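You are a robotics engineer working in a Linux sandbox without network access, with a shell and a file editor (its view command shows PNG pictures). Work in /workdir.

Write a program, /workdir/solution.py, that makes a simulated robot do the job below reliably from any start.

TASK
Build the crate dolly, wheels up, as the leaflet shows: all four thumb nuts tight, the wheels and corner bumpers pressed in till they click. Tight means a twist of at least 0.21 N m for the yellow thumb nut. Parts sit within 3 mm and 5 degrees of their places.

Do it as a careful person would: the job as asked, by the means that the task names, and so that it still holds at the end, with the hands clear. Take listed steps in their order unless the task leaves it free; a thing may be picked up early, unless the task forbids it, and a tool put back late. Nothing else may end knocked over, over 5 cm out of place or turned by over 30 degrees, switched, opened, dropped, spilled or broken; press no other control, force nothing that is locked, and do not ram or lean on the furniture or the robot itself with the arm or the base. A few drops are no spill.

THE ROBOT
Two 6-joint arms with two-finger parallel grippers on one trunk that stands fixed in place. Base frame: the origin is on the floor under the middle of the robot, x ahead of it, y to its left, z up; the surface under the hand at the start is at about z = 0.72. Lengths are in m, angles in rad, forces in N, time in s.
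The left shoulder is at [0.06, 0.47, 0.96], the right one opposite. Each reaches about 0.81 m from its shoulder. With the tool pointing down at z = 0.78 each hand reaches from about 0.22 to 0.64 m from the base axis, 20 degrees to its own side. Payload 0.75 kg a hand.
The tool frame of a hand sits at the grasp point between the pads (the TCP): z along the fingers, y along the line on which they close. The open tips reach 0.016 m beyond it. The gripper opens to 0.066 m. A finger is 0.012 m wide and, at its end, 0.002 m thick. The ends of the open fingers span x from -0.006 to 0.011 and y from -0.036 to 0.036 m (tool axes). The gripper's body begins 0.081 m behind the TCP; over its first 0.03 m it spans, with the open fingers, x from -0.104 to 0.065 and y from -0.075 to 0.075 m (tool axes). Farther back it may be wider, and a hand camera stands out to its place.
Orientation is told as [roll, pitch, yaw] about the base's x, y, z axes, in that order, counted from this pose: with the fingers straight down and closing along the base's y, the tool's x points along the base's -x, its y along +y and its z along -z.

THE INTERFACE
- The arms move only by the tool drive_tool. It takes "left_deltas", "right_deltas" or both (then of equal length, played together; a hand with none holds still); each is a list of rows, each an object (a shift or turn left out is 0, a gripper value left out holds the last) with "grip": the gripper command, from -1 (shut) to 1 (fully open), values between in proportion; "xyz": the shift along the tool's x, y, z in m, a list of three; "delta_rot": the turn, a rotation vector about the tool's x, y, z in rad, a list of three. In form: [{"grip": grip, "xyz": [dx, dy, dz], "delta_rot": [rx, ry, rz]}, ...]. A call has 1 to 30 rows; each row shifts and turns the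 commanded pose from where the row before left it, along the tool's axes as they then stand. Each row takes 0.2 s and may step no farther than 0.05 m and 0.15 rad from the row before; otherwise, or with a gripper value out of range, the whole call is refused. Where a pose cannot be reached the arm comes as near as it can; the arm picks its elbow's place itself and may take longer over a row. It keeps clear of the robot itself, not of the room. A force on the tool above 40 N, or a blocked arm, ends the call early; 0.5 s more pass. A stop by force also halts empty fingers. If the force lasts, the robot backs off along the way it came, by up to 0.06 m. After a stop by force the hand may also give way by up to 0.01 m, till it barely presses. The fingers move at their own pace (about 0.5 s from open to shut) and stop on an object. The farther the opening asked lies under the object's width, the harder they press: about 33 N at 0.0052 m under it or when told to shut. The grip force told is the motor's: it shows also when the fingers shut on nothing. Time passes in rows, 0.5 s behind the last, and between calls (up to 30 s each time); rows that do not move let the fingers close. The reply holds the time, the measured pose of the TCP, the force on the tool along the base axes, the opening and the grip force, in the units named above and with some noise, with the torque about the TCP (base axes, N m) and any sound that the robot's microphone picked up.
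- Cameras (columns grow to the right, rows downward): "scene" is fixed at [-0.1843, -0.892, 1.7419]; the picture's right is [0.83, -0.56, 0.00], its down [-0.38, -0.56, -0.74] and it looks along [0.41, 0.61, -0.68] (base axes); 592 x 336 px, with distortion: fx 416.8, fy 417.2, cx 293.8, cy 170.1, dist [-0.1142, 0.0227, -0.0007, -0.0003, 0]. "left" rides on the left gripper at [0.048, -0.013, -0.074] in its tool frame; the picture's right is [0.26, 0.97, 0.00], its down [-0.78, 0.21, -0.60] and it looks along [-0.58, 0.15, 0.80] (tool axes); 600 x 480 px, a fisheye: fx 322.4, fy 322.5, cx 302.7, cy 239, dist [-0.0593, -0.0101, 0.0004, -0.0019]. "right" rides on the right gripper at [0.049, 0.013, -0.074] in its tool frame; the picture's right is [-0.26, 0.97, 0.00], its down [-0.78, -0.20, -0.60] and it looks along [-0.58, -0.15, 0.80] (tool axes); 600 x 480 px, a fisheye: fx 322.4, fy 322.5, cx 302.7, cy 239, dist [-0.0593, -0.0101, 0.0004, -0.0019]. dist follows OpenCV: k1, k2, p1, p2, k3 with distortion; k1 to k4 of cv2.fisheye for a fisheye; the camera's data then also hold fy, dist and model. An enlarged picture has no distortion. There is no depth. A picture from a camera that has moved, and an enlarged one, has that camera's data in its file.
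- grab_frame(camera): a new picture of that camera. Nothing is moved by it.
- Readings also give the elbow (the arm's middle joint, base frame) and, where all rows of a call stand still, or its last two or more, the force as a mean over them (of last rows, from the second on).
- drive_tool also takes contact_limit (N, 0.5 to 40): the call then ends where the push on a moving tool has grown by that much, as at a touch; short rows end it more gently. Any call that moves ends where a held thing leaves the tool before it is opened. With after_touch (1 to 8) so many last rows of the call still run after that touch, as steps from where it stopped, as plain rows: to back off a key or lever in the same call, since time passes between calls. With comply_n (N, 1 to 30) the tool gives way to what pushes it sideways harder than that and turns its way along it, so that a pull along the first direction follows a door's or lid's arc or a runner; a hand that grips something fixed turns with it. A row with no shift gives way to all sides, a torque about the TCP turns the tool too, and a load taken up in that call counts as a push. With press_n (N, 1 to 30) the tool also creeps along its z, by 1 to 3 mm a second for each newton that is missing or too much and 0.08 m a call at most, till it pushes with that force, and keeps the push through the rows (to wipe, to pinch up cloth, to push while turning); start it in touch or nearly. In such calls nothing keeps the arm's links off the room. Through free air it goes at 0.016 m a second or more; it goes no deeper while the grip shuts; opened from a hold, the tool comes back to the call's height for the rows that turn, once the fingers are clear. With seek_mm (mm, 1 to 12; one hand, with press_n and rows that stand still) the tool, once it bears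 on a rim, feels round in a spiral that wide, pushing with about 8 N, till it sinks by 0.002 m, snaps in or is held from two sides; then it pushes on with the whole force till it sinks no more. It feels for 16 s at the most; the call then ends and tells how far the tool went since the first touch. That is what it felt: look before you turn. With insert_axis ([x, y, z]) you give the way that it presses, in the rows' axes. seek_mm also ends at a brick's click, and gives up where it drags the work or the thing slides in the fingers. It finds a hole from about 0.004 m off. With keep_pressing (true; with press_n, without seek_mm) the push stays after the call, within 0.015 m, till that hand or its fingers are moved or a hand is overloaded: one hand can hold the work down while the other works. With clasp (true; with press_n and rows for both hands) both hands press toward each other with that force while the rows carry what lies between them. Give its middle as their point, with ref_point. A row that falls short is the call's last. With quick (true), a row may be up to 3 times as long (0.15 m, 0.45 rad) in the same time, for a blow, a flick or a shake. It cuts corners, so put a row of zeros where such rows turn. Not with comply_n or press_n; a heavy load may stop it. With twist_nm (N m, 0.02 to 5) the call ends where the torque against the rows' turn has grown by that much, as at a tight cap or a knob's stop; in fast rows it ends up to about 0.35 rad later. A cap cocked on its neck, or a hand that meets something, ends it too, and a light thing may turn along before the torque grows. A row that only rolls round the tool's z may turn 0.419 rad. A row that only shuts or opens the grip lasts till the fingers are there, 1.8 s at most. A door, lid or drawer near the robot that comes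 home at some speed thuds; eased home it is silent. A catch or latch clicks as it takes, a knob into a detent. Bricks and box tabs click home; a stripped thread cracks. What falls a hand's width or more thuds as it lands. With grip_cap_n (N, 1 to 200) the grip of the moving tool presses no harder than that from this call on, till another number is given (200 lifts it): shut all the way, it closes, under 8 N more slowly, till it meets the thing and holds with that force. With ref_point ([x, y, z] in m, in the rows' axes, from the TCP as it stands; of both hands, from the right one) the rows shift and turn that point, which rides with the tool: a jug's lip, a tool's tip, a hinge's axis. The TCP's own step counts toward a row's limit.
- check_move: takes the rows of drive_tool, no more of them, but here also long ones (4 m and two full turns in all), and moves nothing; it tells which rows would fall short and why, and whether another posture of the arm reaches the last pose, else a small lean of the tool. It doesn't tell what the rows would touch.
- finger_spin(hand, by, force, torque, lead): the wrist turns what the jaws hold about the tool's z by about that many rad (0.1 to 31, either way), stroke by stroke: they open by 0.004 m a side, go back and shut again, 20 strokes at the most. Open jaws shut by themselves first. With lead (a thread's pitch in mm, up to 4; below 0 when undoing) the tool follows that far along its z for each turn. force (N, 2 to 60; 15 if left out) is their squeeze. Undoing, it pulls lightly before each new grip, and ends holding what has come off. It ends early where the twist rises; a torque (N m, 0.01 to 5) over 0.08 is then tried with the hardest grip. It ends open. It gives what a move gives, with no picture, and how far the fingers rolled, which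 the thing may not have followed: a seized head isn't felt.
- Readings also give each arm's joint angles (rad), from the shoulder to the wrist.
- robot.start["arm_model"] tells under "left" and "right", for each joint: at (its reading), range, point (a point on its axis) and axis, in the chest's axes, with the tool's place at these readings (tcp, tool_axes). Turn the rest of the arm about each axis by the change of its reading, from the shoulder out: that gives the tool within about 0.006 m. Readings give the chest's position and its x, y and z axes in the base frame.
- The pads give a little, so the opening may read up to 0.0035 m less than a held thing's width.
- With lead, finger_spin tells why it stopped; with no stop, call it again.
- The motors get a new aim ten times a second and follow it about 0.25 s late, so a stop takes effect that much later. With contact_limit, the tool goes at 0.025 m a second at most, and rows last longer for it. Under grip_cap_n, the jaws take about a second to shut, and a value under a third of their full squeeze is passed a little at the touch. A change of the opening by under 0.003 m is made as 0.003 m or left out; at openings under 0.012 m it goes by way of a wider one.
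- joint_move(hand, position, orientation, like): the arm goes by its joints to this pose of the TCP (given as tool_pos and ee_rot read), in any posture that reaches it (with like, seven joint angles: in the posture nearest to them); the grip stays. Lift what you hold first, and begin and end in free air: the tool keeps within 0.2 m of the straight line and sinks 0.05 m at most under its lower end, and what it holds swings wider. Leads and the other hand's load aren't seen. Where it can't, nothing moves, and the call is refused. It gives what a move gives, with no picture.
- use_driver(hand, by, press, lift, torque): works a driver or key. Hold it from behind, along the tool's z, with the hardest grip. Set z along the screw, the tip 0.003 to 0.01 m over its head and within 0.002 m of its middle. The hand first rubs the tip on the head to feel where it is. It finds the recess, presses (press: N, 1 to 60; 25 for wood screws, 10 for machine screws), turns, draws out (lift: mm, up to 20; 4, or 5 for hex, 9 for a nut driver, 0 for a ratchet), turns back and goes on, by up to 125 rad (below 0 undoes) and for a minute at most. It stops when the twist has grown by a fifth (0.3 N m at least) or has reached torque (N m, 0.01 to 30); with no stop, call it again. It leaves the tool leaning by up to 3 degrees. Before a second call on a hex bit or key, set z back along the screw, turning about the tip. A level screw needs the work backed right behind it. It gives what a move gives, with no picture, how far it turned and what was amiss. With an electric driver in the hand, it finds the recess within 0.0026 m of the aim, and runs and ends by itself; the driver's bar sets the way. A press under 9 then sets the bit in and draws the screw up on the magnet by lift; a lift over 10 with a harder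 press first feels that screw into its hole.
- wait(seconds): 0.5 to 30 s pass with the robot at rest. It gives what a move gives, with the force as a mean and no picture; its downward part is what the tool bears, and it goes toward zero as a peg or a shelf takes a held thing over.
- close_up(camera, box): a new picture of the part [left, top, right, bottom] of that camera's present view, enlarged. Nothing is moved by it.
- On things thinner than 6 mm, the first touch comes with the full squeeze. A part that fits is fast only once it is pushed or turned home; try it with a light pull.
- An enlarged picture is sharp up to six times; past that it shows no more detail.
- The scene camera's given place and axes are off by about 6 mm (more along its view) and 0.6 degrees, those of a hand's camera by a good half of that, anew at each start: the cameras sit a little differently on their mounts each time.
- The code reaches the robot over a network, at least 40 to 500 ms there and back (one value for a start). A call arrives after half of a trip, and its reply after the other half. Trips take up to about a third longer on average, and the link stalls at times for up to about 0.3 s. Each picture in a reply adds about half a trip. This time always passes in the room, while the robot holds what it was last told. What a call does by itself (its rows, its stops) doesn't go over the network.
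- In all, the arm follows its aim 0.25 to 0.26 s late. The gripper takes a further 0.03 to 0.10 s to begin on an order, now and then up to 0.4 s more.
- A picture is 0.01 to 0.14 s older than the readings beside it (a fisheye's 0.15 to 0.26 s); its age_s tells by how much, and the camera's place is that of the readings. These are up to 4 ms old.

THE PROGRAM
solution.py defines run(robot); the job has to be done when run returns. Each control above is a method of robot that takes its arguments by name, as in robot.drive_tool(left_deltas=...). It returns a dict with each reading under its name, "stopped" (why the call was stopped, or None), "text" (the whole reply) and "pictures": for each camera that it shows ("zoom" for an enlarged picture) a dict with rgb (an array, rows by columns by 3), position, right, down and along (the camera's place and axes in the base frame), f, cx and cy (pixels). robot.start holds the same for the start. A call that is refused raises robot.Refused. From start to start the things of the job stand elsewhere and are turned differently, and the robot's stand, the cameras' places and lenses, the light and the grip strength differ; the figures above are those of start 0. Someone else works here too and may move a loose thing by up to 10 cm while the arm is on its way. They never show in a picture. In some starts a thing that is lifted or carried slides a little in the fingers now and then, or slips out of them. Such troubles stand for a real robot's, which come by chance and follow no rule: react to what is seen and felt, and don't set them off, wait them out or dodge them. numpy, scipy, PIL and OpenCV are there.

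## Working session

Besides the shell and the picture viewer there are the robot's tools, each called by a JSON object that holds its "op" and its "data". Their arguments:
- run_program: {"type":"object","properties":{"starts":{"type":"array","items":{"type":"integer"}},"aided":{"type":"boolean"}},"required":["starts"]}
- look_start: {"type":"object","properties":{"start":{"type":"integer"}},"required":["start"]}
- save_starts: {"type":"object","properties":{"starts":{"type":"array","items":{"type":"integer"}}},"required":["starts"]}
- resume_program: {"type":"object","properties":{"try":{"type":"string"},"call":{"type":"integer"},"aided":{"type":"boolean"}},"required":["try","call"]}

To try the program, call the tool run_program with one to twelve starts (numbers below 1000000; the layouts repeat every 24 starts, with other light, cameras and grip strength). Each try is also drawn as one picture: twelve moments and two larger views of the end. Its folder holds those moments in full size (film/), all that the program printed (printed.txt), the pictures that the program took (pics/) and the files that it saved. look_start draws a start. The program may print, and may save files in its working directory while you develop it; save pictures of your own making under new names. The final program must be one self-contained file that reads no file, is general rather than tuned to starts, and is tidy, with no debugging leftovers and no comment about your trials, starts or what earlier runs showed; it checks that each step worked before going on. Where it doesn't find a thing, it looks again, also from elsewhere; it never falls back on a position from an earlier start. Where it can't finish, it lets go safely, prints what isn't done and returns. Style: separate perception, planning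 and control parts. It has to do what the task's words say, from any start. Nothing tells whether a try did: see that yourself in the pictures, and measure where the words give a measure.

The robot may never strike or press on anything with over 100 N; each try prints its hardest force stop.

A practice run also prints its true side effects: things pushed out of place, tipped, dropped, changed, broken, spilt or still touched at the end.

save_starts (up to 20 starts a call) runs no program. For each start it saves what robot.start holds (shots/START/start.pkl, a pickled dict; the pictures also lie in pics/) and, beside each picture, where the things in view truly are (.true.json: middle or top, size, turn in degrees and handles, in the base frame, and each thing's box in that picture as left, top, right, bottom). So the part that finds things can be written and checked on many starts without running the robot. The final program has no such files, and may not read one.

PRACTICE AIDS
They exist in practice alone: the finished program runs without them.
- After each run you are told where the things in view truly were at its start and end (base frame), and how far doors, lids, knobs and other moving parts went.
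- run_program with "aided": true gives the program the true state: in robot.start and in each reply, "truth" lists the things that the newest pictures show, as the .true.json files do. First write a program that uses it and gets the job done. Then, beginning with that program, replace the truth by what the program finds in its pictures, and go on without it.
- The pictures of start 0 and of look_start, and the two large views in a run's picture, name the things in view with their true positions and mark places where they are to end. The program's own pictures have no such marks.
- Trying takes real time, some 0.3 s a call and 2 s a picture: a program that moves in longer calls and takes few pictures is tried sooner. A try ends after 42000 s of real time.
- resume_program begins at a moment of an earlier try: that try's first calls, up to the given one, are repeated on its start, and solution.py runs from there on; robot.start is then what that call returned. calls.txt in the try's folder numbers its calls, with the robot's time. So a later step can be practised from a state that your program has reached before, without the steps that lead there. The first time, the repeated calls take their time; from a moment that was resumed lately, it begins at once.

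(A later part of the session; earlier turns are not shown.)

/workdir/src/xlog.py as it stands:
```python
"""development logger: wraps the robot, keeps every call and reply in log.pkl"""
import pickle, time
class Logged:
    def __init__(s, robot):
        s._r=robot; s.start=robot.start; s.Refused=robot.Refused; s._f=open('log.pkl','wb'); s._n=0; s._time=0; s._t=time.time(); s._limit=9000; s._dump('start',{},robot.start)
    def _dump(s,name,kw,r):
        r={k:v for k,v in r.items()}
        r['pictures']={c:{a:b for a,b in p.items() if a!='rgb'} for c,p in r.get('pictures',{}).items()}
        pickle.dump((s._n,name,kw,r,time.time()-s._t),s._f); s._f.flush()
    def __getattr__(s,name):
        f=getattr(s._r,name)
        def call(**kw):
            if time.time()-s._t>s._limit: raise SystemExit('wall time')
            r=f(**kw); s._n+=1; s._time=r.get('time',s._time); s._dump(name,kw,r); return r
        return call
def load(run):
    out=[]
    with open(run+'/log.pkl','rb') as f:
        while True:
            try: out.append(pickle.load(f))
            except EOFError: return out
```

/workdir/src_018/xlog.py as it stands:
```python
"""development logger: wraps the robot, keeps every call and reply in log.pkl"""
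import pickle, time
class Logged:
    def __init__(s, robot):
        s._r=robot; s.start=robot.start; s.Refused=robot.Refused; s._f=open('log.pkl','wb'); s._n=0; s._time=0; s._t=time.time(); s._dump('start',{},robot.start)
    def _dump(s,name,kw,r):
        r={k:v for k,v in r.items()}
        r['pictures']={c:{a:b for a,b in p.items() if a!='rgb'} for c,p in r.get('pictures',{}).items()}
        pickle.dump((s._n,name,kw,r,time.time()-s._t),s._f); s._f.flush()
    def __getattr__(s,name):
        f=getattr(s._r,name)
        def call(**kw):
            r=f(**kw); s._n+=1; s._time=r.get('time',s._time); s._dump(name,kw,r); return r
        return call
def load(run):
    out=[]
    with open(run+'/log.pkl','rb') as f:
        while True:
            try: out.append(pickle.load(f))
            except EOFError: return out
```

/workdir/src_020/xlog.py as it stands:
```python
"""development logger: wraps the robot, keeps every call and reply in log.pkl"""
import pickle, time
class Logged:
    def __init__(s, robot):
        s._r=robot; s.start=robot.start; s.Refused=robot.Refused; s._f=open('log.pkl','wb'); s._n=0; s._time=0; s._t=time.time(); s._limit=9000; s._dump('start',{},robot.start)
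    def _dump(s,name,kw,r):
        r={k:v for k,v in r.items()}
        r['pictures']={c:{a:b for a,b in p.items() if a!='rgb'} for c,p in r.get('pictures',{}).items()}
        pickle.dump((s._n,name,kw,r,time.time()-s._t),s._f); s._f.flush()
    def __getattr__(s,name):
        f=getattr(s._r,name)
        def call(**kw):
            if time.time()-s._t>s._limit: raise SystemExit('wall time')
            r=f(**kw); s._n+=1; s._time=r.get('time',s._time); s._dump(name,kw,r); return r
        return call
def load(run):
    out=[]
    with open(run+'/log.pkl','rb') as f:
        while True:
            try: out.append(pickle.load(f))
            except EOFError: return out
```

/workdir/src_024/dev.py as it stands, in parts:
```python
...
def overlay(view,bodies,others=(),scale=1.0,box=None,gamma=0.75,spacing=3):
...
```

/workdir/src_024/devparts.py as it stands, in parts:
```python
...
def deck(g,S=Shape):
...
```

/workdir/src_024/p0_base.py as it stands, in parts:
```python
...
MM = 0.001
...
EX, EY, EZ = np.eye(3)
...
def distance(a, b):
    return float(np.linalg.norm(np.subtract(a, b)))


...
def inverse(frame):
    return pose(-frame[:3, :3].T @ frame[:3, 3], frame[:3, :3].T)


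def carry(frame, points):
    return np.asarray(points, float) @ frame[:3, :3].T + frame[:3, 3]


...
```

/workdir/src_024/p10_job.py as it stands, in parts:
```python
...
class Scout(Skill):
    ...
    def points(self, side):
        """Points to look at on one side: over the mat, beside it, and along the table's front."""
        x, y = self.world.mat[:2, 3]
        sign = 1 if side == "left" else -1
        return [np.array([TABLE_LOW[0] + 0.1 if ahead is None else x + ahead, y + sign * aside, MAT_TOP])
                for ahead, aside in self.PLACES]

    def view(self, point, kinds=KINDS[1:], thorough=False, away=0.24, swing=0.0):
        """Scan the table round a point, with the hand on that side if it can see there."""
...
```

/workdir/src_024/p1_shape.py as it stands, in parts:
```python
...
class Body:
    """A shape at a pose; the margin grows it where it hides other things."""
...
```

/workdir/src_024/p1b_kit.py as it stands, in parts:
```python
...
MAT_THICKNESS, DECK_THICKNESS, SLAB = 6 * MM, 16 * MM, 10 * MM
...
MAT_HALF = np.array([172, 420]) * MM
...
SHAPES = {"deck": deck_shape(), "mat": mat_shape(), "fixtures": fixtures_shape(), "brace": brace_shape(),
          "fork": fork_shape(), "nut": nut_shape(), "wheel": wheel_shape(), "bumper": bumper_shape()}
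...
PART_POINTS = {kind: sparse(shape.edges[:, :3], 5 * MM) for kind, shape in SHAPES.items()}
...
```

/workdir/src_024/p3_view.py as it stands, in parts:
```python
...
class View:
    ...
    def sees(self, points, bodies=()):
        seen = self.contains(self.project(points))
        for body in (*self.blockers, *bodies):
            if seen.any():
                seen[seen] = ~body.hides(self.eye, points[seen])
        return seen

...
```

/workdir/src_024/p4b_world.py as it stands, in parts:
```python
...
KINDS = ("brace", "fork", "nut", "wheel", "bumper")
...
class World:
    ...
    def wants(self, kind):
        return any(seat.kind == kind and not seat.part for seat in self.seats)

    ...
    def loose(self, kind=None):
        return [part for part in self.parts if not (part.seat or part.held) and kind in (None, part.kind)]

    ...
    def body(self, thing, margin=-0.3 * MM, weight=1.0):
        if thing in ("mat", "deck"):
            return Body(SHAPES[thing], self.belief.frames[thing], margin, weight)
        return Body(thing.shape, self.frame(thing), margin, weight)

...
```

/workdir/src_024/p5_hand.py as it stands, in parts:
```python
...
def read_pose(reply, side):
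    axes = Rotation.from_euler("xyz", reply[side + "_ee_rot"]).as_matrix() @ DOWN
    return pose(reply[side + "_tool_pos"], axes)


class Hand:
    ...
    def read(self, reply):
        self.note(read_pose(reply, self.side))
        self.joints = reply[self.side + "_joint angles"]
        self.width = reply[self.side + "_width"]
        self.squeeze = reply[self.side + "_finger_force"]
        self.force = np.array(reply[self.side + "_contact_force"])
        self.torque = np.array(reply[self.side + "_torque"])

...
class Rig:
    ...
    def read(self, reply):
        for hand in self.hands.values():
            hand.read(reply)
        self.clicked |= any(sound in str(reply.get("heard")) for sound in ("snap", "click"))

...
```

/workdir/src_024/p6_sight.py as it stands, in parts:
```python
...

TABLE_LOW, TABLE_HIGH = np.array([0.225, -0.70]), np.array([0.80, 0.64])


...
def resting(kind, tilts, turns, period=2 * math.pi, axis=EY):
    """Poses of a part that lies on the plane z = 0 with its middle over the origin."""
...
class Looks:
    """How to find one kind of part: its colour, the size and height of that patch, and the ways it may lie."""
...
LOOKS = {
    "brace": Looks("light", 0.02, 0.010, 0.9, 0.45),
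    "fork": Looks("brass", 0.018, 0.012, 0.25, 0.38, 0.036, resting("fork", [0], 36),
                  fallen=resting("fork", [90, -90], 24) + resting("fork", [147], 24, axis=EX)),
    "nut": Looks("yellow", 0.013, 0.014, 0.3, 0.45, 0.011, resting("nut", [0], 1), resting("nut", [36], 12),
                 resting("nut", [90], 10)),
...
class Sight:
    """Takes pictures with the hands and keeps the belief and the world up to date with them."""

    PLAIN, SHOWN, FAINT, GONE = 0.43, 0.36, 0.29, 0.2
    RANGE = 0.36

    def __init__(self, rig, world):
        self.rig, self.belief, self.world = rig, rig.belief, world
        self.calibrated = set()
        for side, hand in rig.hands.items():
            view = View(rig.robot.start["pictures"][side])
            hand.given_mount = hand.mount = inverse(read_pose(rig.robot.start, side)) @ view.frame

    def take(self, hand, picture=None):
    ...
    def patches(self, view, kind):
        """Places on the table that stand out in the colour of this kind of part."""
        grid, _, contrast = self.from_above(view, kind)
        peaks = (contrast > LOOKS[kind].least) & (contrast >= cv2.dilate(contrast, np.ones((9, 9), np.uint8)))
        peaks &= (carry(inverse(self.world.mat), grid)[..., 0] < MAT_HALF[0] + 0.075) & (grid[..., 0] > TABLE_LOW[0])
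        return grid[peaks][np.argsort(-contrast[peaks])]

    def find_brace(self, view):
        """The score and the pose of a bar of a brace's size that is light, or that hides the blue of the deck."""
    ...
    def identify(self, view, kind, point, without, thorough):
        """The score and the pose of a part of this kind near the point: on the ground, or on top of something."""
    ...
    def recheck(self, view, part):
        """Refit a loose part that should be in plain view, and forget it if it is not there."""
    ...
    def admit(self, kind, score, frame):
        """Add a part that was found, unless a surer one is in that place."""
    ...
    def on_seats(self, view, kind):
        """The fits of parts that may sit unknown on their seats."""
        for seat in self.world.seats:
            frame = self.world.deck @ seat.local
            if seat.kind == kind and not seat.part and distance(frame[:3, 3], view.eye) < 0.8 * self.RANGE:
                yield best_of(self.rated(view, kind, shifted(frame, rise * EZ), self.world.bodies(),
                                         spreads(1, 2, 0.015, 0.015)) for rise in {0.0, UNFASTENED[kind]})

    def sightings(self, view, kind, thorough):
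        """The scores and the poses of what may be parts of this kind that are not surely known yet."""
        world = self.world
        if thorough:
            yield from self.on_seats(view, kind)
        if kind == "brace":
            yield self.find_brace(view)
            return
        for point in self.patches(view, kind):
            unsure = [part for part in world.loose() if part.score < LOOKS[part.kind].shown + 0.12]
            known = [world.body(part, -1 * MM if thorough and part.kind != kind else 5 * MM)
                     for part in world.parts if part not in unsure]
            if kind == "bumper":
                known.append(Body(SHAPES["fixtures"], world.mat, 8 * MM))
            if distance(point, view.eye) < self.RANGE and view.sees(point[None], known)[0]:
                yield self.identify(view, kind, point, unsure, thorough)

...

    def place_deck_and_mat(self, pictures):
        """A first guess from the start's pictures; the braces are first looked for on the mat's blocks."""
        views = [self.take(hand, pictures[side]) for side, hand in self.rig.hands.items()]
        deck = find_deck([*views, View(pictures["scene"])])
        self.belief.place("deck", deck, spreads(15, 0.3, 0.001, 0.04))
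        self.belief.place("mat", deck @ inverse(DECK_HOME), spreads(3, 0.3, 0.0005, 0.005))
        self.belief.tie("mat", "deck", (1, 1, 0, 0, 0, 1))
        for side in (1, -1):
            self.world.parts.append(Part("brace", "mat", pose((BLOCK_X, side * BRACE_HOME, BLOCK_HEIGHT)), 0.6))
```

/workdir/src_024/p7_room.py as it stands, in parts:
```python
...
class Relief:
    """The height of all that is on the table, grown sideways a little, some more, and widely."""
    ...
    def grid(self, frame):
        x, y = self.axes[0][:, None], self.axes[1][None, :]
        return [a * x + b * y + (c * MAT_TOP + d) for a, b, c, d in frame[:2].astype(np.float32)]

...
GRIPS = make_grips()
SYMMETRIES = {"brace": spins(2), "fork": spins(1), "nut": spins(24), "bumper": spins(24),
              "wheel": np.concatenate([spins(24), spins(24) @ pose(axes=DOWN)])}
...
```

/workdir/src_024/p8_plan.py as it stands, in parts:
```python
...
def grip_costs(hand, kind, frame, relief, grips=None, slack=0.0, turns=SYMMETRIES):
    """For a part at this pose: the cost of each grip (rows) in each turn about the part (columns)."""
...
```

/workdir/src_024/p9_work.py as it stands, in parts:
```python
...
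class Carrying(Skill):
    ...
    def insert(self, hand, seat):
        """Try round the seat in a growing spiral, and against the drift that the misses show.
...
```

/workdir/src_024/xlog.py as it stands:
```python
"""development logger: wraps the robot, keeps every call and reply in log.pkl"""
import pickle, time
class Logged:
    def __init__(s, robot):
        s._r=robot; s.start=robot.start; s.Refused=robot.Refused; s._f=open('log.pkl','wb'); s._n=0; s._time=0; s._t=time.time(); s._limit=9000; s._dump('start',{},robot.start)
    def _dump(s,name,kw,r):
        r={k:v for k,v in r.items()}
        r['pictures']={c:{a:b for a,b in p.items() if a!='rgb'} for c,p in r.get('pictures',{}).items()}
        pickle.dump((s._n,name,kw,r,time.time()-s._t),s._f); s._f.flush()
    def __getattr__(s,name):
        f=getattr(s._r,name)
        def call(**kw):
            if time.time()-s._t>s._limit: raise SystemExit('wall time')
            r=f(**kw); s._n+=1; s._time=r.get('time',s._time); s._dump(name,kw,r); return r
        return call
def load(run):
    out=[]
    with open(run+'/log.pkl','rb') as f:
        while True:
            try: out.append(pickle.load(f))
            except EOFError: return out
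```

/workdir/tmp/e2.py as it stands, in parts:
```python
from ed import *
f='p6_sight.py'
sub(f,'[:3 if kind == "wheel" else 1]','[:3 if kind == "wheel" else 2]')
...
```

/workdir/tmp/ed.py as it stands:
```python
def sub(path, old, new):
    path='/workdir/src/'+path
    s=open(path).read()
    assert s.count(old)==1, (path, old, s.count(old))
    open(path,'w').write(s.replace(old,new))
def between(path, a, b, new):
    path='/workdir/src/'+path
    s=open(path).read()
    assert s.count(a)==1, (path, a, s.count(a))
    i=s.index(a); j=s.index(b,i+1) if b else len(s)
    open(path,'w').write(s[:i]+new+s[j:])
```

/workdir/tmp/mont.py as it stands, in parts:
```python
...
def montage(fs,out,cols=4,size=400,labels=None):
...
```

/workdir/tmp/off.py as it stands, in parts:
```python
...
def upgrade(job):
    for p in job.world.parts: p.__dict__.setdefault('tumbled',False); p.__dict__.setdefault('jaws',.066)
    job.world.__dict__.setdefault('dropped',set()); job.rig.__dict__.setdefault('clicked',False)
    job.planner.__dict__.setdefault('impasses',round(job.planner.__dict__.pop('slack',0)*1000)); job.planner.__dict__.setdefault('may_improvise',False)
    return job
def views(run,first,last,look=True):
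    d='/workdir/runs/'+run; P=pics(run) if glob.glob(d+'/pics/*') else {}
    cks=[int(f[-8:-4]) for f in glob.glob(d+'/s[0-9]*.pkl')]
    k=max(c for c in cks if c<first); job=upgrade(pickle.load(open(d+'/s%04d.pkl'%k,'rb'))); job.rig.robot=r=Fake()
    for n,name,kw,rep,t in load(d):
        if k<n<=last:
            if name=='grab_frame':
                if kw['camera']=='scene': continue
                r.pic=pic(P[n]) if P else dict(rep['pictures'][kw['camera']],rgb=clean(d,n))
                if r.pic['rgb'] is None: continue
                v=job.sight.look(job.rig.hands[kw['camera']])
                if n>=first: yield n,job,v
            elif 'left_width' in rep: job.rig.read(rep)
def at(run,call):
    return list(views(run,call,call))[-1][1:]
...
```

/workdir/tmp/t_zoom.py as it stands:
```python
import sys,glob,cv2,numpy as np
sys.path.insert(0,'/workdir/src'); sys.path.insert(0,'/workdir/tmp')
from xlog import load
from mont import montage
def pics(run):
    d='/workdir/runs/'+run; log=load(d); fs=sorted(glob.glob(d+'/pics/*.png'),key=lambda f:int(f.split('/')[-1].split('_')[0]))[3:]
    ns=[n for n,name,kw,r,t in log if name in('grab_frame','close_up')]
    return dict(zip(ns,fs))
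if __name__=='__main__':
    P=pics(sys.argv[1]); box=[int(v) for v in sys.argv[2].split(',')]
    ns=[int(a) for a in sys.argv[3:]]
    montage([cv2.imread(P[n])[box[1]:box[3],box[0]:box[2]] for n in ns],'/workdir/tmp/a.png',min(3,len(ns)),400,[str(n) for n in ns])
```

View /workdir/tmp/a.png

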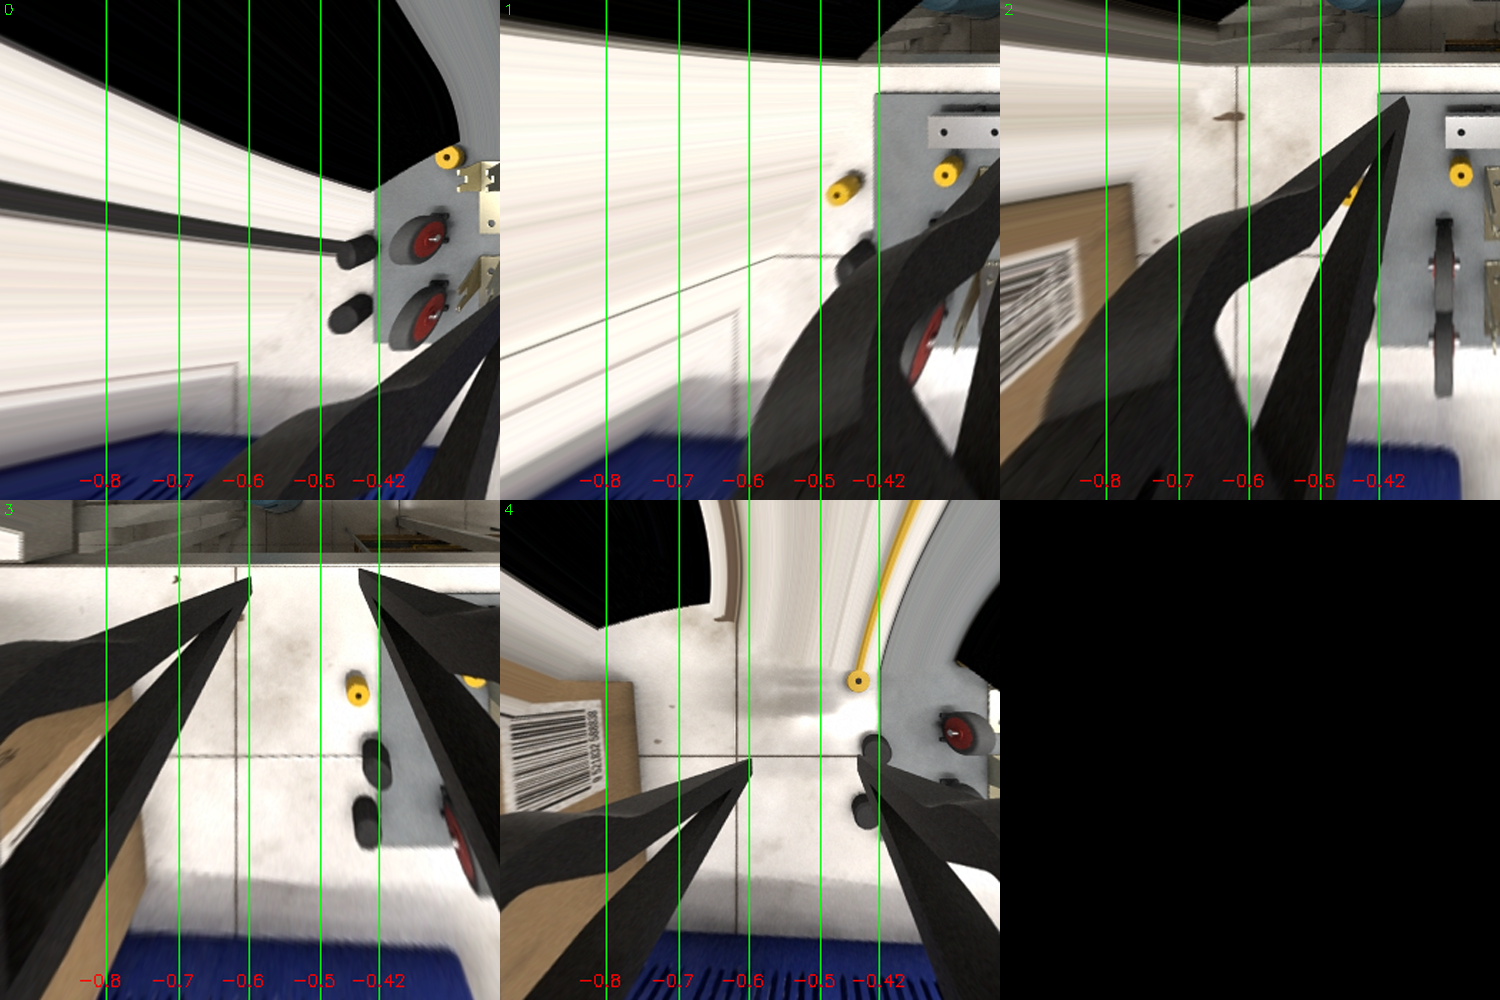

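```bash
cd /workdir/tmp; cat > t_v.py <<'E'
# t_v.py RUN_startS:call ... -> a.png : deck + all parts overlay, as believed offline
from off import *
ims=[];lab=[]
for a in sys.argv[1:]:
    run,n=a.split(':'); job,v=at(run,int(n))
    ims.append(overlay(v,[job.world.body('deck'),*[job.world.body(p) for p in job.world.parts if p.seat]],())); lab.append(a)
montage(ims,'a.png',min(3,len(ims)),640,lab)
E
python3 t_v.py 024_start87:995 024_start87:1004 024_start87:1072 024_start87:1079 024_start85:1246 024_start86:1327
cat calls.py | head -30; python3 - <<'E'
import sys; sys.path.insert(0,'../src')
from xlog import load
for run,a,b in (('024_start87',1075,1089),('024_start85',1242,1251),('024_start86',1319,1332)):
  for n,name,kw,r,t in load('/workdir/runs/'+run):
    if a<=n<=b and name!='grab_frame':
        s='left' if run.endswith('87') else 'right'
        print(n,name,'seek' if 'seek_mm' in kw else '',r['time'],r[s+'_tool_pos'],r[s+'_width'],r[s+'_finger_force'],r[s+'_contact_force'],r.get('heard'),(r['text'].split('\n')[0][:150] if 'seek_mm' in kw else ''))
E
```

```text
import sys; sys.path.insert(0,'/workdir/src')
from xlog import load
import numpy as np
np.set_printoptions(precision=1,suppress=True,linewidth=220)
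run,side,a,b=sys.argv[1],sys.argv[2],int(sys.argv[3]),int(sys.argv[4])
for n,name,kw,r,t in load('/workdir/runs/'+run):
    if a<=n<=b:
        if name=='grab_frame': print(n,'pic'); continue
        rows=kw.get(side+'_deltas') or []
        sh=np.sum([x.get('xyz',[0,0,0]) for x in rows],0)*1000 if rows else ''; ro=np.sum([x.get('delta_rot',[0,0,0]) for x in rows],0)*1000 if rows else ''
        g=[round(x['grip'],2) for x in rows if 'grip' in x]
        print(n,name[:5],'t%.1f'%r['time'],len(rows),g or '',sh,ro,{k:v for k,v in kw.items() if k in('seek_mm','press_n')} or '','| p',np.array(r[side+'_tool_pos'])*1000,'F',np.array(r[side+'_contact_force']),'Mz %.2f'%r[side+'_torque'][2],'w %.1f'%(r[side+'_width']*1000),'q6 %.3f'%r[side+'_joint angles'][5],(r.get('stopped') or '')[:60],r.get('heard') or '')
1075 drive_tool  1767.9 [0.5306, 0.1755, 0.78] 0.031 31.0 [3.4, -2.5, -5.6] None 
1076 drive_tool  1769.8 [0.5304, 0.1747, 0.7763] 0.031 30.7 [-5.3, 1.8, 10.0] None 
1077 drive_tool seek 1786.7 [0.5308, 0.1746, 0.7761] 0.031 30.8 [7.1, -4.2, 7.1] None time: 1786.7
1078 joint_move  1787.5 [0.5284, 0.1737, 0.7762] 0.031 30.8 [-2.4, 2.0, -3.5] None 
1080 drive_tool  1789.6 [0.5292, 0.1743, 0.7863] 0.031 31.2 [13.2, -8.1, -4.2] None 
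1082 drive_tool  1791.5 [0.5298, 0.1739, 0.7856] 0.031 30.9 [3.9, -3.4, 0.8] None 
1083 drive_tool  1792.6 [0.5297, 0.1758, 0.7814] 0.031 30.8 [-2.7, 1.4, 2.1] None 
1084 drive_tool  1793.7 [0.5292, 0.176, 0.7801] 0.031 31.0 [-8.7, 5.5, 2.1] None 
1085 drive_tool  1794.8 [0.5312, 0.1763, 0.7802] 0.031 31.3 [-9.3, 6.5, 1.9] None 
1086 drive_tool  1796.4 [0.5314, 0.1758, 0.7762] 0.031 30.8 [-4.6, 4.0, 7.7] None 
1087 drive_tool seek 1813.3 [0.5317, 0.1758, 0.776] 0.031 30.9 [2.8, -1.5, 9.3] None time: 1813.3
1088 joint_move  1814.2 [0.5316, 0.1756, 0.7769] 0.031 30.7 [-3.6, 3.8, -1.5] None 
1242 drive_tool  1831.4 [0.3761, -0.318, 0.7781] 0.0339 32.9 [-2.4, -0.9, -3.8] None 
1243 drive_tool  1833.0 [0.3773, -0.3165, 0.7762] 0.0339 33.2 [3.4, 0.0, 18.1] None 
1244 drive_tool seek 1849.8 [0.377, -0.3167, 0.7762] 0.0339 33.2 [5.4, -0.2, 12.6] None time: 1849.8
1245 joint_move  1850.6 [0.3775, -0.3188, 0.7775] 0.0339 32.8 [6.7, 2.7, -5.9] None 
1247 drive_tool  1852.2 [0.3768, -0.3217, 0.7867] 0.0339 33.0 [8.1, 4.3, -4.8] None 
1249 drive_tool  1853.8 [0.3752, -0.3224, 0.7838] 0.0339 32.9 [9.0, 3.3, -4.7] None 
1250 drive_tool  1854.8 [0.3765, -0.32, 0.7834] 0.0339 33.3 [-5.7, -2.2, 1.9] None 
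1251 drive_tool  1856.9 [0.3065, -0.2943, 0.7928] 0.0339 33.0 [3.1, 1.5, 1.0] None 
1319 drive_tool  2095.9 [0.4756, -0.1772, 0.7802] 0.0349 28.6 [7.9, 2.4, -2.1] None 
1320 drive_tool  2097.6 [0.4758, -0.1763, 0.7775] 0.0349 28.9 [-14.8, -6.1, 8.7] None 
1321 drive_tool seek 2105.3 [0.475, -0.1761, 0.7707] 0.0349 28.9 [-11.7, -4.9, 1.6] None time: 2105.3
1322 joint_move  2106.2 [0.4748, -0.1762, 0.7706] 0.0349 29.1 [16.3, 7.1, -7.5] None 
1323 drive_tool  2107.4 [0.4751, -0.176, 0.7706] 0.0351 29.6 [6.1, 1.1, 4.4] None 
1324 drive_tool  2108.9 [0.4752, -0.1761, 0.7705] 0.0351 29.0 [0.0, -1.2, 8.0] None 
1325 drive_tool seek 2123.2 [0.4647, -0.1635, 0.7655] 0.0351 29.2 [-3.6, -6.4, 8.7] None time: 2123.2
1326 joint_move  2124.1 [0.4645, -0.163, 0.766] 0.0351 28.7 [15.6, 7.3, -6.7] None 
1328 drive_tool  2127.1 [0.466, -0.1593, 0.7855] 0.0351 28.2 [-13.2, -5.3, 3.2] None 
1330 drive_tool  2129.0 [0.4662, -0.1609, 0.7849] 0.0351 28.5 [13.8, 5.0, -7.0] None 
1331 drive_tool  2130.1 [0.4662, -0.1605, 0.7851] 0.0351 28.8 [-6.1, -2.5, 3.8] None 
1332 drive_tool  2136.9 [0.4211, -0.1477, 0.7974] 0.0349 29.2 [10.6, 13.1, -4.9] None 
```

View /workdir/tmp/a.png

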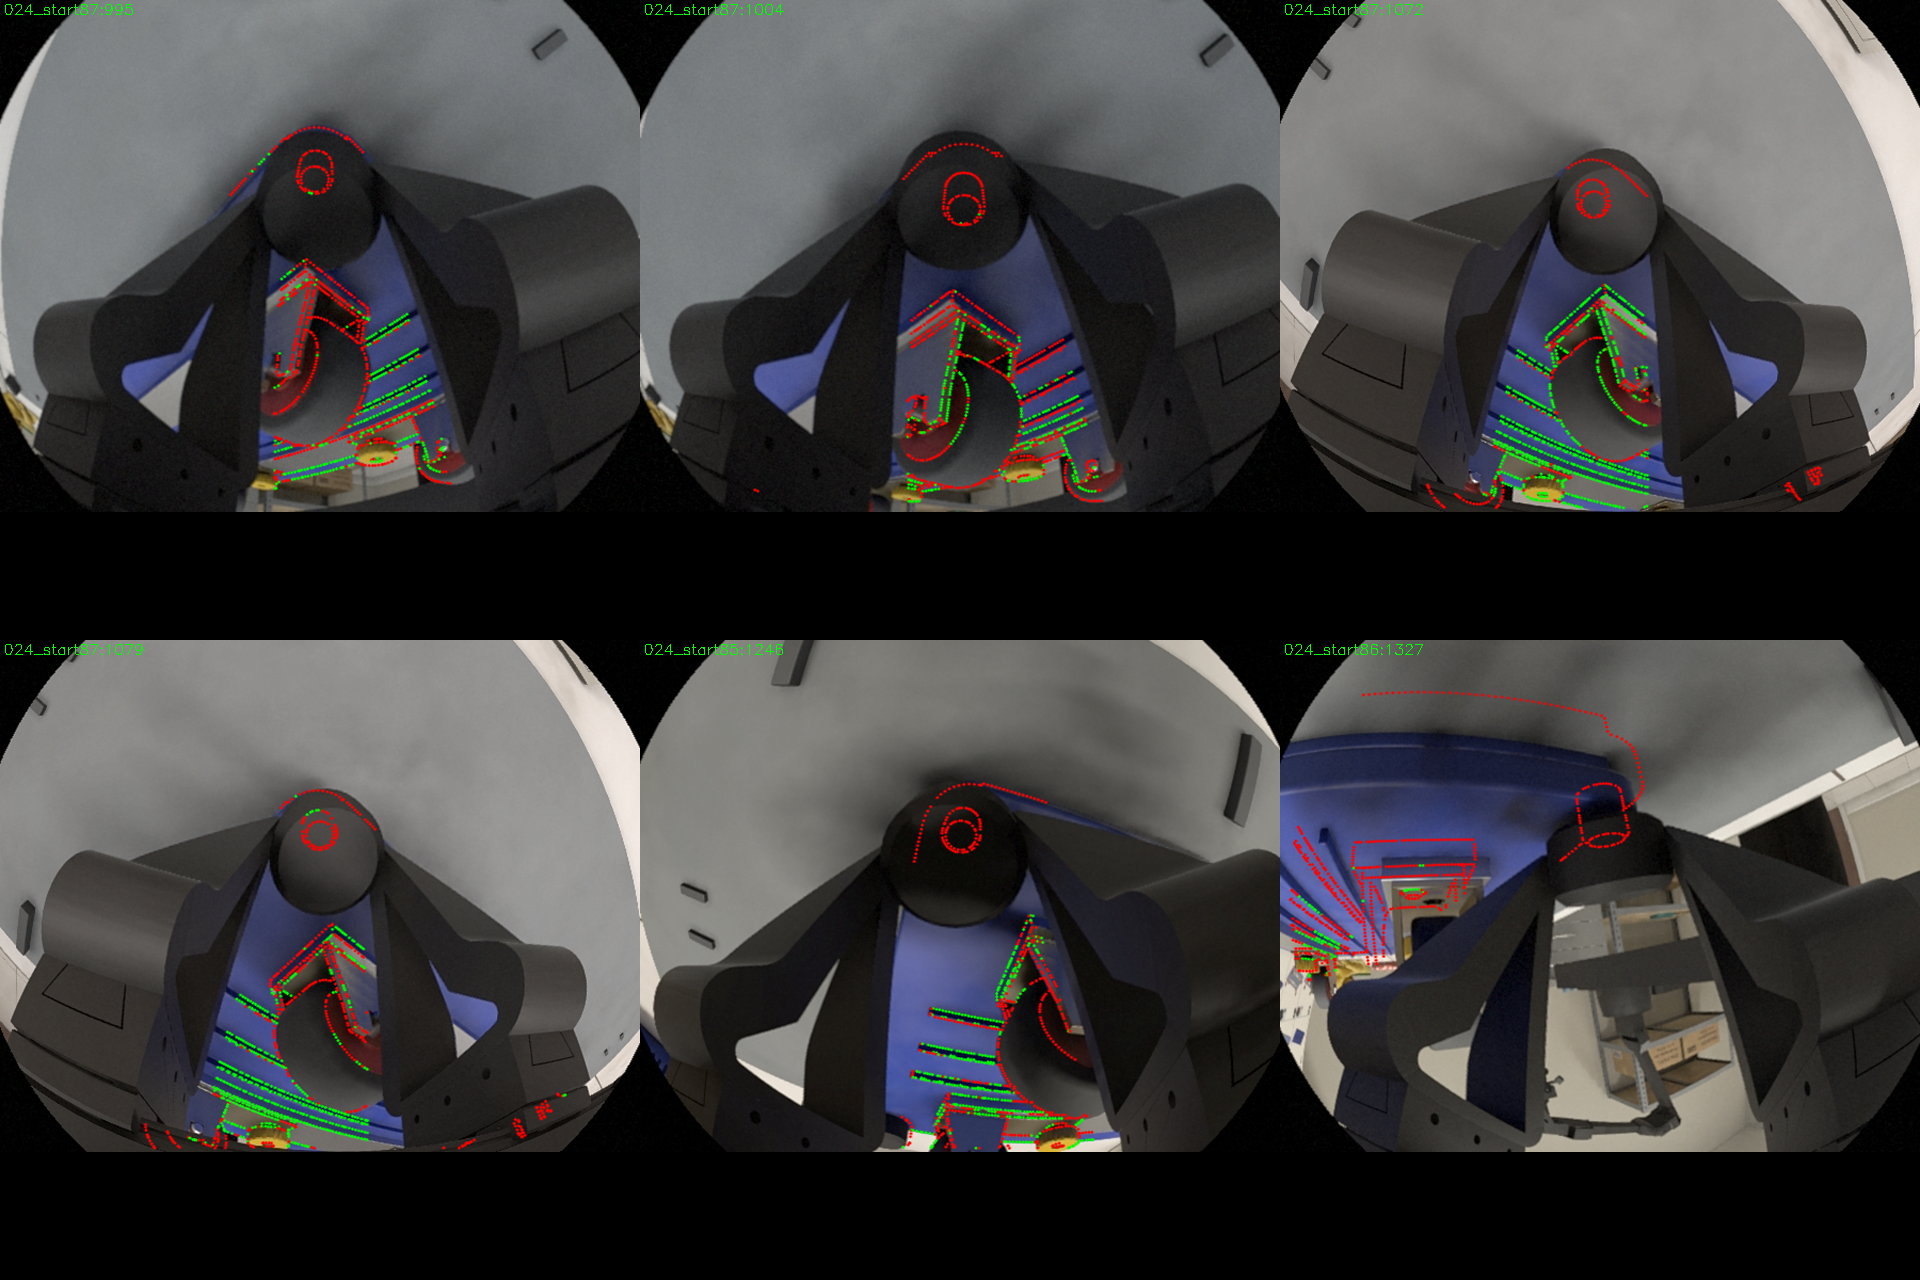

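```bash
cd /workdir/tmp; cat > t_bv.py <<'E'
# per insertion: camera direction relative to the outward diagonal, first-try result
from off import *
kind=sys.argv[1]; rows=[]
for run in sys.argv[2:]:
  for d in sorted(glob.glob(f'/workdir/runs/{run}_*')):
    L=open(d+'/x.txt').read().split('\n'); calls={n:r for n,name,kw,r,t in load(d) if 'left_width' in r}
    cur=None
    for l in L:
        w=l.split()
        if len(w)<2: continue
        if w[1]=='STEP':
            if cur and cur['n']: rows.append(cur)
            cur=None
            if w[2]=='carry' and w[4]==kind and w[-1] in('left','right'): cur=dict(d=d[-11:],side=w[3],seat=w[-2:],n=None,seek=0,miss=0,sup=[],grip=int(w[w.index('grip')+1]),lag=None)
        elif cur:
            if w[1]=='lined' and not cur['n']:
                cur['n']=int(w[0]); T=read_pose(calls[max(k for k in calls if k<=cur['n'])],cur['side'])
                sx,sy=(1 if cur['seat'][0]=='far' else -1),(1 if cur['seat'][1]=='left' else -1)
                cur['ang']=math.degrees(math.atan2(T[1,0]*sy,T[0,0]*sx))
            if w[1]=='anchor' and w[2]=='deck' and not cur['n']: cur['sup']=w[3:5]
            if w[1]=='lower' and cur['lag'] is None: cur['lag']=w[4]
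            cur['seek']+=w[1]=='SEEK'; cur['miss']+=w[1]=='MISS'
for r in sorted(rows,key=lambda r:r['ang']): print(r['d'][:3],r['d'][-2:],r['seat'][0][0]+r['seat'][1][0],'g%d'%r['grip'],'%4.0f'%r['ang'],*r['sup'],'lag',r['lag'],'S'*r['seek'],'M'*r['miss'],end=' | ')
E
python3 t_bv.py bumper 024
```

```text
024 92 fr g0 -149 0.79 177 lag 0.20   | 024 89 fl g0 -139 0.78 244 lag 1.39   | 024 94 fl g0 -133 0.70 282 lag -0.06   | 024 84 fl g0 -113 0.59 407 lag -0.91   | 024 85 fl g7  -92 0.61 614 lag 4.14 S  | 024 86 fl g7  -77 0.51 662 lag 4.10 S  | 024 86 nl g8  -74 0.57 453 lag 3.53 S  | 024 86 fr g8  -72 0.50 886 lag 3.24   | 024 91 fl g8  -62 0.60 799 lag 2.65   | 024 87 nl g6  -44 0.57 410 lag -0.45   | 024 84 nr g4  -25 0.45 340 lag 4.73 S  | 024 95 nr g2  -17 0.60 422 lag 6.21 S M | 024 86 nr g0   -5 0.71 371 lag -0.68   | 024 87 fl g7   26 0.53 691 lag 4.50 SSSS MMMM | 024 87 fl g0   27 0.51 588 lag 3.47   | 024 85 nr g7   28 0.49 602 lag 6.05 S M | 024 94 nl g1   30 0.50 592 lag 0.64   | 024 87 fr g0   30 0.40 631 lag 5.06 S  | 024 95 fl g0   30 0.45 608 lag 5.49 SS  | 024 95 fr g0   33 0.50 544 lag 0.38   | 024 91 fr g7   34 0.50 660 lag -0.03   | 024 84 nl g7   35 0.44 636 lag 5.35 S M | 024 95 nl g7   42 0.46 722 lag 3.25   | 024 92 nr g7   44 0.48 694 lag 4.66 SSSSS MMM | 024 89 nr g7   44 0.40 789 lag 0.61   | 024 84 fr g0   45 0.47 805 lag 6.52 SS  | 024 87 nr g1   47 0.43 617 lag 0.55   | 024 85 fr g0   48 0.50 785 lag -0.87   | 024 89 nl g7   48 0.47 748 lag 0.27   | 024 89 fr g0   61 0.55 798 lag 6.17 S  | 024 94 nr g1   62 0.52 625 lag 1.51   | 024 92 fl g0   89 0.76 280 lag 6.18 SS M | 024 85 nl g0   92 0.59 680 lag 6.24 S M | 024 92 nl g0   93 0.62 671 lag 6.79 S M | 024 91 nr g3  101 0.67 544 lag 0.34   | 024 91 nl g3  122 0.61 579 lag 0.94   | 024 86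 nr g15  129 0.46 592 lag 4.72 SS M | 024 94 fr g0  177 0.60 281 lag 0.59   | 024 87 fr g1  180 0.59 233 lag 0.67   | 
```

```bash
cd /workdir/tmp; python3 t_bv.py nut 023 024 | sed 's/ lag [-0-9.]*//g; s/02[34] //g'; echo; cat > t_a.py <<'E'
from off import *
np.set_printoptions(precision=1,suppress=True,linewidth=220)
for run,n in (('024_start87',1054),('024_start85',1217),('024_start86',1296),('024_start92',None),('024_start91',None)):
    fs=sorted(glob.glob(f'/workdir/runs/{run}/s[0-9]*.pkl'))
    job=upgrade(pickle.load(open(f'/workdir/runs/{run}/s{n:04d}.pkl' if n else fs[-2],'rb'))); w=job.world
    for seat in w.seats:
        if seat.kind=='bumper' and (seat.is_handle != (run[-2:]=='87')):
            hand=job.rig.hands[seat.name.split()[1]]
            rel=Relief(w,[seat.part] if seat.part else [])
            c=grip_costs(hand,'bumper',w.deck@seat.local,rel)[:9].min(0)
            x=(seat.local@SYMMETRIES['bumper']@GRIPS['bumper'][0].tool)[:,:2,0]*np.sign(seat.local[:2,3])
            a=np.degrees(np.arctan2(x[:,1],x[:,0])).round(); o=np.argsort(a)
            if run[-2:]=='87' and 'left' in seat.name: print(' '*13,' '.join('%4d'%v for v in a[o]))
            print(run[-2:],'%10s'%seat.name,' '.join('%4.1f'%v for v in c[o]))
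E
python3 t_a.py
```

```text
92 fr g3 -180 0.59 952  MMM | 89 fr g1 -179 0.53 1000   | 84 nr g7 -177 0.44 1080  M | 94 fl g1 -177 0.56 1041  MM | 87 nl g7 -177 0.49 1270  MM | 89 nl g7 -176 0.60 1074   | 82 fl g3 -161 0.51 1086  MM | 78 nl g7 -155 0.65 954   | 75 fr g0 -138 0.66 945  M | 73 fr g0 -121 0.46 1109   | 95 fr g0 -119 0.50 1219  M | 84 fr g0 -108 0.55 1070  MMMM | 75 fl g0 -107 0.55 1084   | 86 fl g0 -107 0.51 1095   | 87 fr g0 -106 0.49 1070   | 92 nr g0  -76 0.61 792   | 95 nl g0  -76 0.62 825   | 79 nr g0  -71 0.61 757   | 95 nr g0  -64 0.60 914   | 77 nr g0  -61 0.63 845  M | 81 nr g0  -60 0.53 789   | 85 nr g2  -49 0.57 860  M | 83 nl g7  -45 0.69 746  MM | 82 nr g4  -44 0.55 1034   | 72 nl g0  -30 0.60 969   | 75 nl g0  -27 0.58 983  MMM | 75 nr g6  -25 0.49 1202  MMMMMM | 86 nr g0   -2 0.57 1144   | 81 fl g7   -2 0.62 1214   | 92 fl g7   -1 0.64 1105  M | 82 fr g8    0 0.59 1083  M | 73 nl g1    9 0.54 1107  MMMMMMM | 89 fl g0   11 0.74 1112   | 91 nr g1   12 0.62 1029  M | 94 fr g0   12 0.62 1136  M | 72 fr g7   13 0.68 1132  M | 83 fl g7   13 0.58 988  M | 79 fr g7   14 0.62 988  MM | 87 fl g7   14 0.70 1051  M | 77 nl g1   14 0.56 1107  M | 80 fl g16   16 0.63 1125   | 74 fl g7   16 0.66 1019   | 91 nl g1   17 0.57 1121   | 76 fr g0   17 0.55 1026   | 94 nr g1   17 0.54 1051  MM | 73 nr g1   18 0.56 1076   | 80 nl g1   26 0.62 1156  M | 87 nr g2   30 0.54 1124   | 76 nl g7   32 0.64 1113   | 80 fr g0   33 0.52 1132  MMMMMMM | 91 fr g0   33 0.57 1123  MM | 74 nr g0   33 0.58 1168  M | 72 nr g1   47 0.54 1367  MM | 85 nl g0   47 0.55 1292  MMM | 79 fl g0   48 0.56 1228   | 84 nl g10   52 0.51 1307  M | 82 nl g1   60 0.48 1555  MMM | 74 nl g0   75 0.46 1481   | 80 nr g17   92 0.54 1427  M | 79 nl g0   99 0.59 1206   | 86 nl g0  106 0.55 1220  MM | 78 nr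 g0  112 0.50 1255  M | 91 fl g4  119 0.53 1018  MMMMM | 85 fl g2  120 0.48 905  MM | 78 fr g0  131 0.58 1103  MMMM | 76 nr g0  132 0.63 948   | 78 fl g4  136 0.46 1106  M | 84 fl g1  144 0.52 1053  MM | 83 nr g0  148 0.59 1166  MMM | 95 fl g1  152 0.52 1100  MMMM | 86 fr g1  152 0.49 1207  MMMMM | 73 fl g2  156 0.56 1205  MMM | 74 fr g1  162 0.61 1022  M | 72 fl g1  164 0.56 1045  MMMM | 77 fl g1  165 0.53 1098  M | 77 fr g1  165 0.56 1160  MMMM | 81 fr g1  165 0.61 1047  MMMM | 76 fl g10  165 0.59 1025   | 83 fr g1  166 0.60 1039  MM | 92 nl g1  167 0.56 1164  MM | 85 fr g1  167 0.48 1028  MM | 81 nl g1  168 0.53 1312   | 94 nl g9  178 0.57 1243  M | 89 nr g7  180 0.59 1248  M | 
              -165 -150 -135 -120 -105  -90  -75  -60  -45  -30  -15    0   15   30   45   60   75   90  105  120  135  150  165  180
87   far left  0.0  0.0  0.0  0.0  0.0  0.0  0.2  1.1  inf  inf  3.4  0.6  0.2  0.0  0.0  0.0  0.0  0.0  0.3  1.4  inf  inf  1.5  0.0
87  far right  0.0  0.0  0.0  0.0  0.0  0.0  0.0  0.2  0.8  inf  inf  2.5  0.6  0.2  0.0  0.0  0.0  0.0  0.0  0.3  1.6  inf  inf  1.5
85  near left  0.0  0.3  0.8  2.4  2.4  0.8  0.3  0.2  0.9  1.8  0.8  0.3  0.0  0.0  0.0  0.0  0.0  0.0  0.0  0.3  1.3  2.2  0.8  0.2
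85 near right  2.0  inf  0.8  0.5  0.1  0.0  0.2  0.8  2.3  1.4  1.0  0.0  0.0  0.0  0.0  0.0  0.0  0.0  0.4  1.6  2.4  1.4  0.9  0.7
86  near left  0.4  0.9  inf  1.0  0.6  0.2  0.0  0.2  0.8  1.9  0.8  0.3  0.0  0.0  0.0  0.0  0.0  0.0  0.0  0.4  1.3  2.3  0.8  0.2
86 near right  0.8  2.5  1.1  0.7  0.3  0.0  0.2  1.5  2.2  0.8  0.3  0.0  0.0  0.0  0.0  0.0  0.0  0.0  0.3  1.3  2.2  0.8  0.2  0.4
92  near left  0.3  0.7  1.7  inf  0.9  0.5  0.1  0.2  1.7  2.1  0.8  0.5  0.0  0.0  0.0  0.0  0.0  0.0  0.0  0.4  2.2  2.3  0.9  0.3
92 near right  0.6  1.0  inf  0.9  0.6  0.2  0.2  0.8  2.0  0.8  0.4  0.0  0.0  0.0  0.0  0.0  0.0  0.0  0.4  1.3  2.3  0.8  0.2  0.2
91  near left  0.2  0.6  1.0  inf  0.9  0.5  0.1  0.2  0.8  1.8  0.7  0.3  0.0  0.0  0.0  0.0  0.0  0.0  0.0  0.3  1.3  2.2  0.7  0.2
91 near right  1.3  inf  0.9  0.3  0.1  0.0  0.2  0.8  2.0  0.8  0.4  0.0  0.0  0.0  0.0  0.0  0.0  0.0  0.4  1.3  1.7  0.7  0.2  0.7
```

```bash
cd /workdir/tmp; cat > e1.py <<'E'
from ed import *
S='p6_sight.py'
sub(S,'''TABLE_LOW, TABLE_HIGH = np.array([0.225, -0.70]), np.array([0.80, 0.64])
''','''TABLE_LOW, TABLE_HIGH = np.array([0.225, -0.74]), np.array([0.80, 0.68])
SCATTER = MAT_HALF + (0.075, 0.23)
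''')
sub(S,'''    "fork": Looks("brass", 0.018, 0.012, 0.25, 0.38, 0.036, resting("fork", [0], 36),
                  fallen=resting("fork", [90, -90], 24) + resting("fork", [147], 24, axis=EX)),''',
'''    "fork": Looks("brass", 0.018, 0.012, 0.25, 0.38, 0.036, resting("fork", [0], 36),
                  fallen=resting("fork", [25, -25, 65, -65, 90, -90], 24)
                  + resting("fork", [-32, -15, 15, 147], 24, axis=EX)),''')
sub(S,'''        peaks &= (carry(inverse(self.world.mat), grid)[..., 0] < MAT_HALF[0] + 0.075) & (grid[..., 0] > TABLE_LOW[0])
        return grid[peaks][np.argsort(-contrast[peaks])]
''','''        peaks &= self.in_scatter(grid)
        return grid[peaks][np.argsort(-contrast[peaks])]

    def in_scatter(self, points):
        """Whether a part may have got to these points; further out stand the table's other things."""
        x, y, _ = np.moveaxis(carry(inverse(self.world.mat), points), -1, 0)
        return (x < SCATTER[0]) & (np.abs(y) < SCATTER[1]) & (points[..., 0] > TABLE_LOW[0])
''')
between(S,'    def sightings(self, view, kind, thorough):','    def place_deck_and_mat','''    def unsure(self):
        return [part for part in self.world.loose() if part.score < LOOKS[part.kind].shown + 0.12]

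    def hints(self, view, kind, without=(), margin=5 * MM):
        """The patches in this kind's colour that are not on a known part, or within the margin of another kind."""
        world = self.world
        for point in self.patches(view, kind) if kind != "brace" else ():
            known = [world.body(part, 5 * MM if part.kind == kind else margin)
                     for part in world.parts if part not in without]
            if kind == "bumper":
                known.append(Body(SHAPES["fixtures"], world.mat, 8 * MM))
            if distance(point, view.eye) < self.RANGE and view.sees(point[None], known)[0]:
                yield point

    def sightings(self, view, kind, focus):
        """The scores and the poses of what may be parts of this kind that are not surely known yet."""
        if focus is not None:
            yield from self.on_seats(view, kind)
        if kind == "brace":
            yield self.find_brace(view)
        for point in self.hints(view, kind, self.unsure(), 5 * MM if focus is None else -1 * MM):
            thorough = focus is not None and distance(point[:2], focus[:2]) < self.FOCUS
            yield self.identify(view, kind, point, self.unsure(), thorough)

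    def is_on_table(self, kind, frame):
        lowest = carry(inverse(self.world.mat) @ frame, PART_POINTS[kind])[:, 2].min()
        return self.in_scatter(frame[:3, 3] - 0.01 * EX) and lowest > -MAT_THICKNESS - 7 * MM

    def scan(self, view, kinds=KINDS[1:], focus=None):
        """Bring the list of parts up to date with a view; round the focus they may lie in any way."""
        for part in self.world.loose():
            self.recheck(view, part)
        for kind in filter(self.world.wants, kinds):
            for score, frame in self.sightings(view, kind, focus):
                if score > LOOKS[kind].shown and self.world.wants(kind) and self.is_on_table(kind, frame):
                    self.admit(kind, score, frame)

''')
sub(S,'    RANGE = 0.36\n','    RANGE, FOCUS = 0.36, 0.06\n')
E
cat ed.py; python3 e1.py; cat > t_a.py <<'E'
from off import *
np.set_printoptions(precision=0,suppress=True,linewidth=220)
for run,a,b in (('024_start93',134,178),('024_start90',37,63)):
  H={k:[] for k in KINDS[1:]}
  for n,job,v in views(run,a,b):
    for kind in H:
        for p in job.sight.hints(v,kind):
            q=carry(inverse(job.world.mat),p)[:2]*1000
            if all(distance(q,o)>45 for o in H[kind]): H[kind].append(q)
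  for k in H: print(run,k,len(H[k]),*H[k])
E
python3 t_a.py
```

```text
def sub(path, old, new):
    path='/workdir/src/'+path
    s=open(path).read()
    assert s.count(old)==1, (path, old, s.count(old))
    open(path,'w').write(s.replace(old,new))
def between(path, a, b, new):
    path='/workdir/src/'+path
    s=open(path).read()
    assert s.count(a)==1, (path, a, s.count(a))
    i=s.index(a); j=s.index(b,i+1) if b else len(s)
    open(path,'w').write(s[:i]+new+s[j:])
024_start93 fork 6 [  8. 332.] [ 56. 366.] [112. 253.] [ -14. -255.] [ -62. -261.] [ 137. -250.]
024_start93 nut 2 [137. 569.] [217. 544.]
024_start93 wheel 6 [-35. 616.] [244. 298.] [-132.  241.] [-67. 553.] [-171.  640.] [  82. -307.]
024_start93 bumper 58 [116. 327.] [-63. 568.] [-28. 200.] [-58. 648.] [ -4. 328.] [ 48. 380.] [140. 194.] [153. 584.] [221. 636.] [ 60. 285.] [217. 548.] [ 64. 200.] [-233.  110.] [-144.  253.] [-240.  262.] [-135.  609.] [-228.  362.] [-76. 197.] [-223.  422.] [135. 405.] [-19. 624.] [-227.  517.] [-151.  416.] [-23. 416.] [ 3. 98.] [135. -23.] [-61. 142.] [ -1. 162.] [-61. -50.] [ 59. 139.] [59. 71.] [ 63. -23.] [-233.  -32.] [-89.  99.] [-225.   24.] [-224.  188.] [ 138. -183.] [ -70. -306.] [ -70. -126.] [135.  57.] [ 10. -99.] [-61.  44.] [-230. -264.] [-242.  -96.] [ -86. -168.] [-226. -192.] [-89.   4.] [ -15. -325.] [  14. -201.] [ 165. -246.] [ 114. -281.] [-231. -399.] [-228. -455.] [-228. -531.] [-227. -335.] [-229. -593.] [-131. -286.] [-229. -641.]
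024_start90 fork 8 [-151.  394.] [-91. 418.] [108. 265.] [  72. -266.] [  -8. -254.] [-255. -131.] [-247.  -31.] [-261. -286.]
024_start90 nut 2 [134. 569.] [214. 544.]
024_start90 wheel 2 [-22. 606.] [-54. 574.]
024_start90 bumper 43 [139. 182.] [134.  18.] [-238.  113.] [-241.  221.] [-93. 127.] [-93. 179.] [-161.  144.] [-91. -21.] [-242.   41.] [-287.  -39.] [-310.   89.] [-240.  343.] [-238.  519.] [-321.  236.] [-255.  447.] [-122.  607.] [-66. 570.] [-164.  287.] [-152.  335.] [-22. 606.] [-242.  608.] [158. 557.] [190. 592.] [ 68. 285.] [ -1. 206.] [ 75. 205.] [143. 112.] [ 136. -183.] [-239. -115.] [-240. -183.] [-163. -136.] [ -92. -153.] [-91. -81.] [-237. -340.] [-94.  71.] [-240. -255.] [-315. -119.] [-164. -223.] [-231. -574.] [-241. -386.] [-242. -490.] [-286. -402.] [-246. -431.]
```

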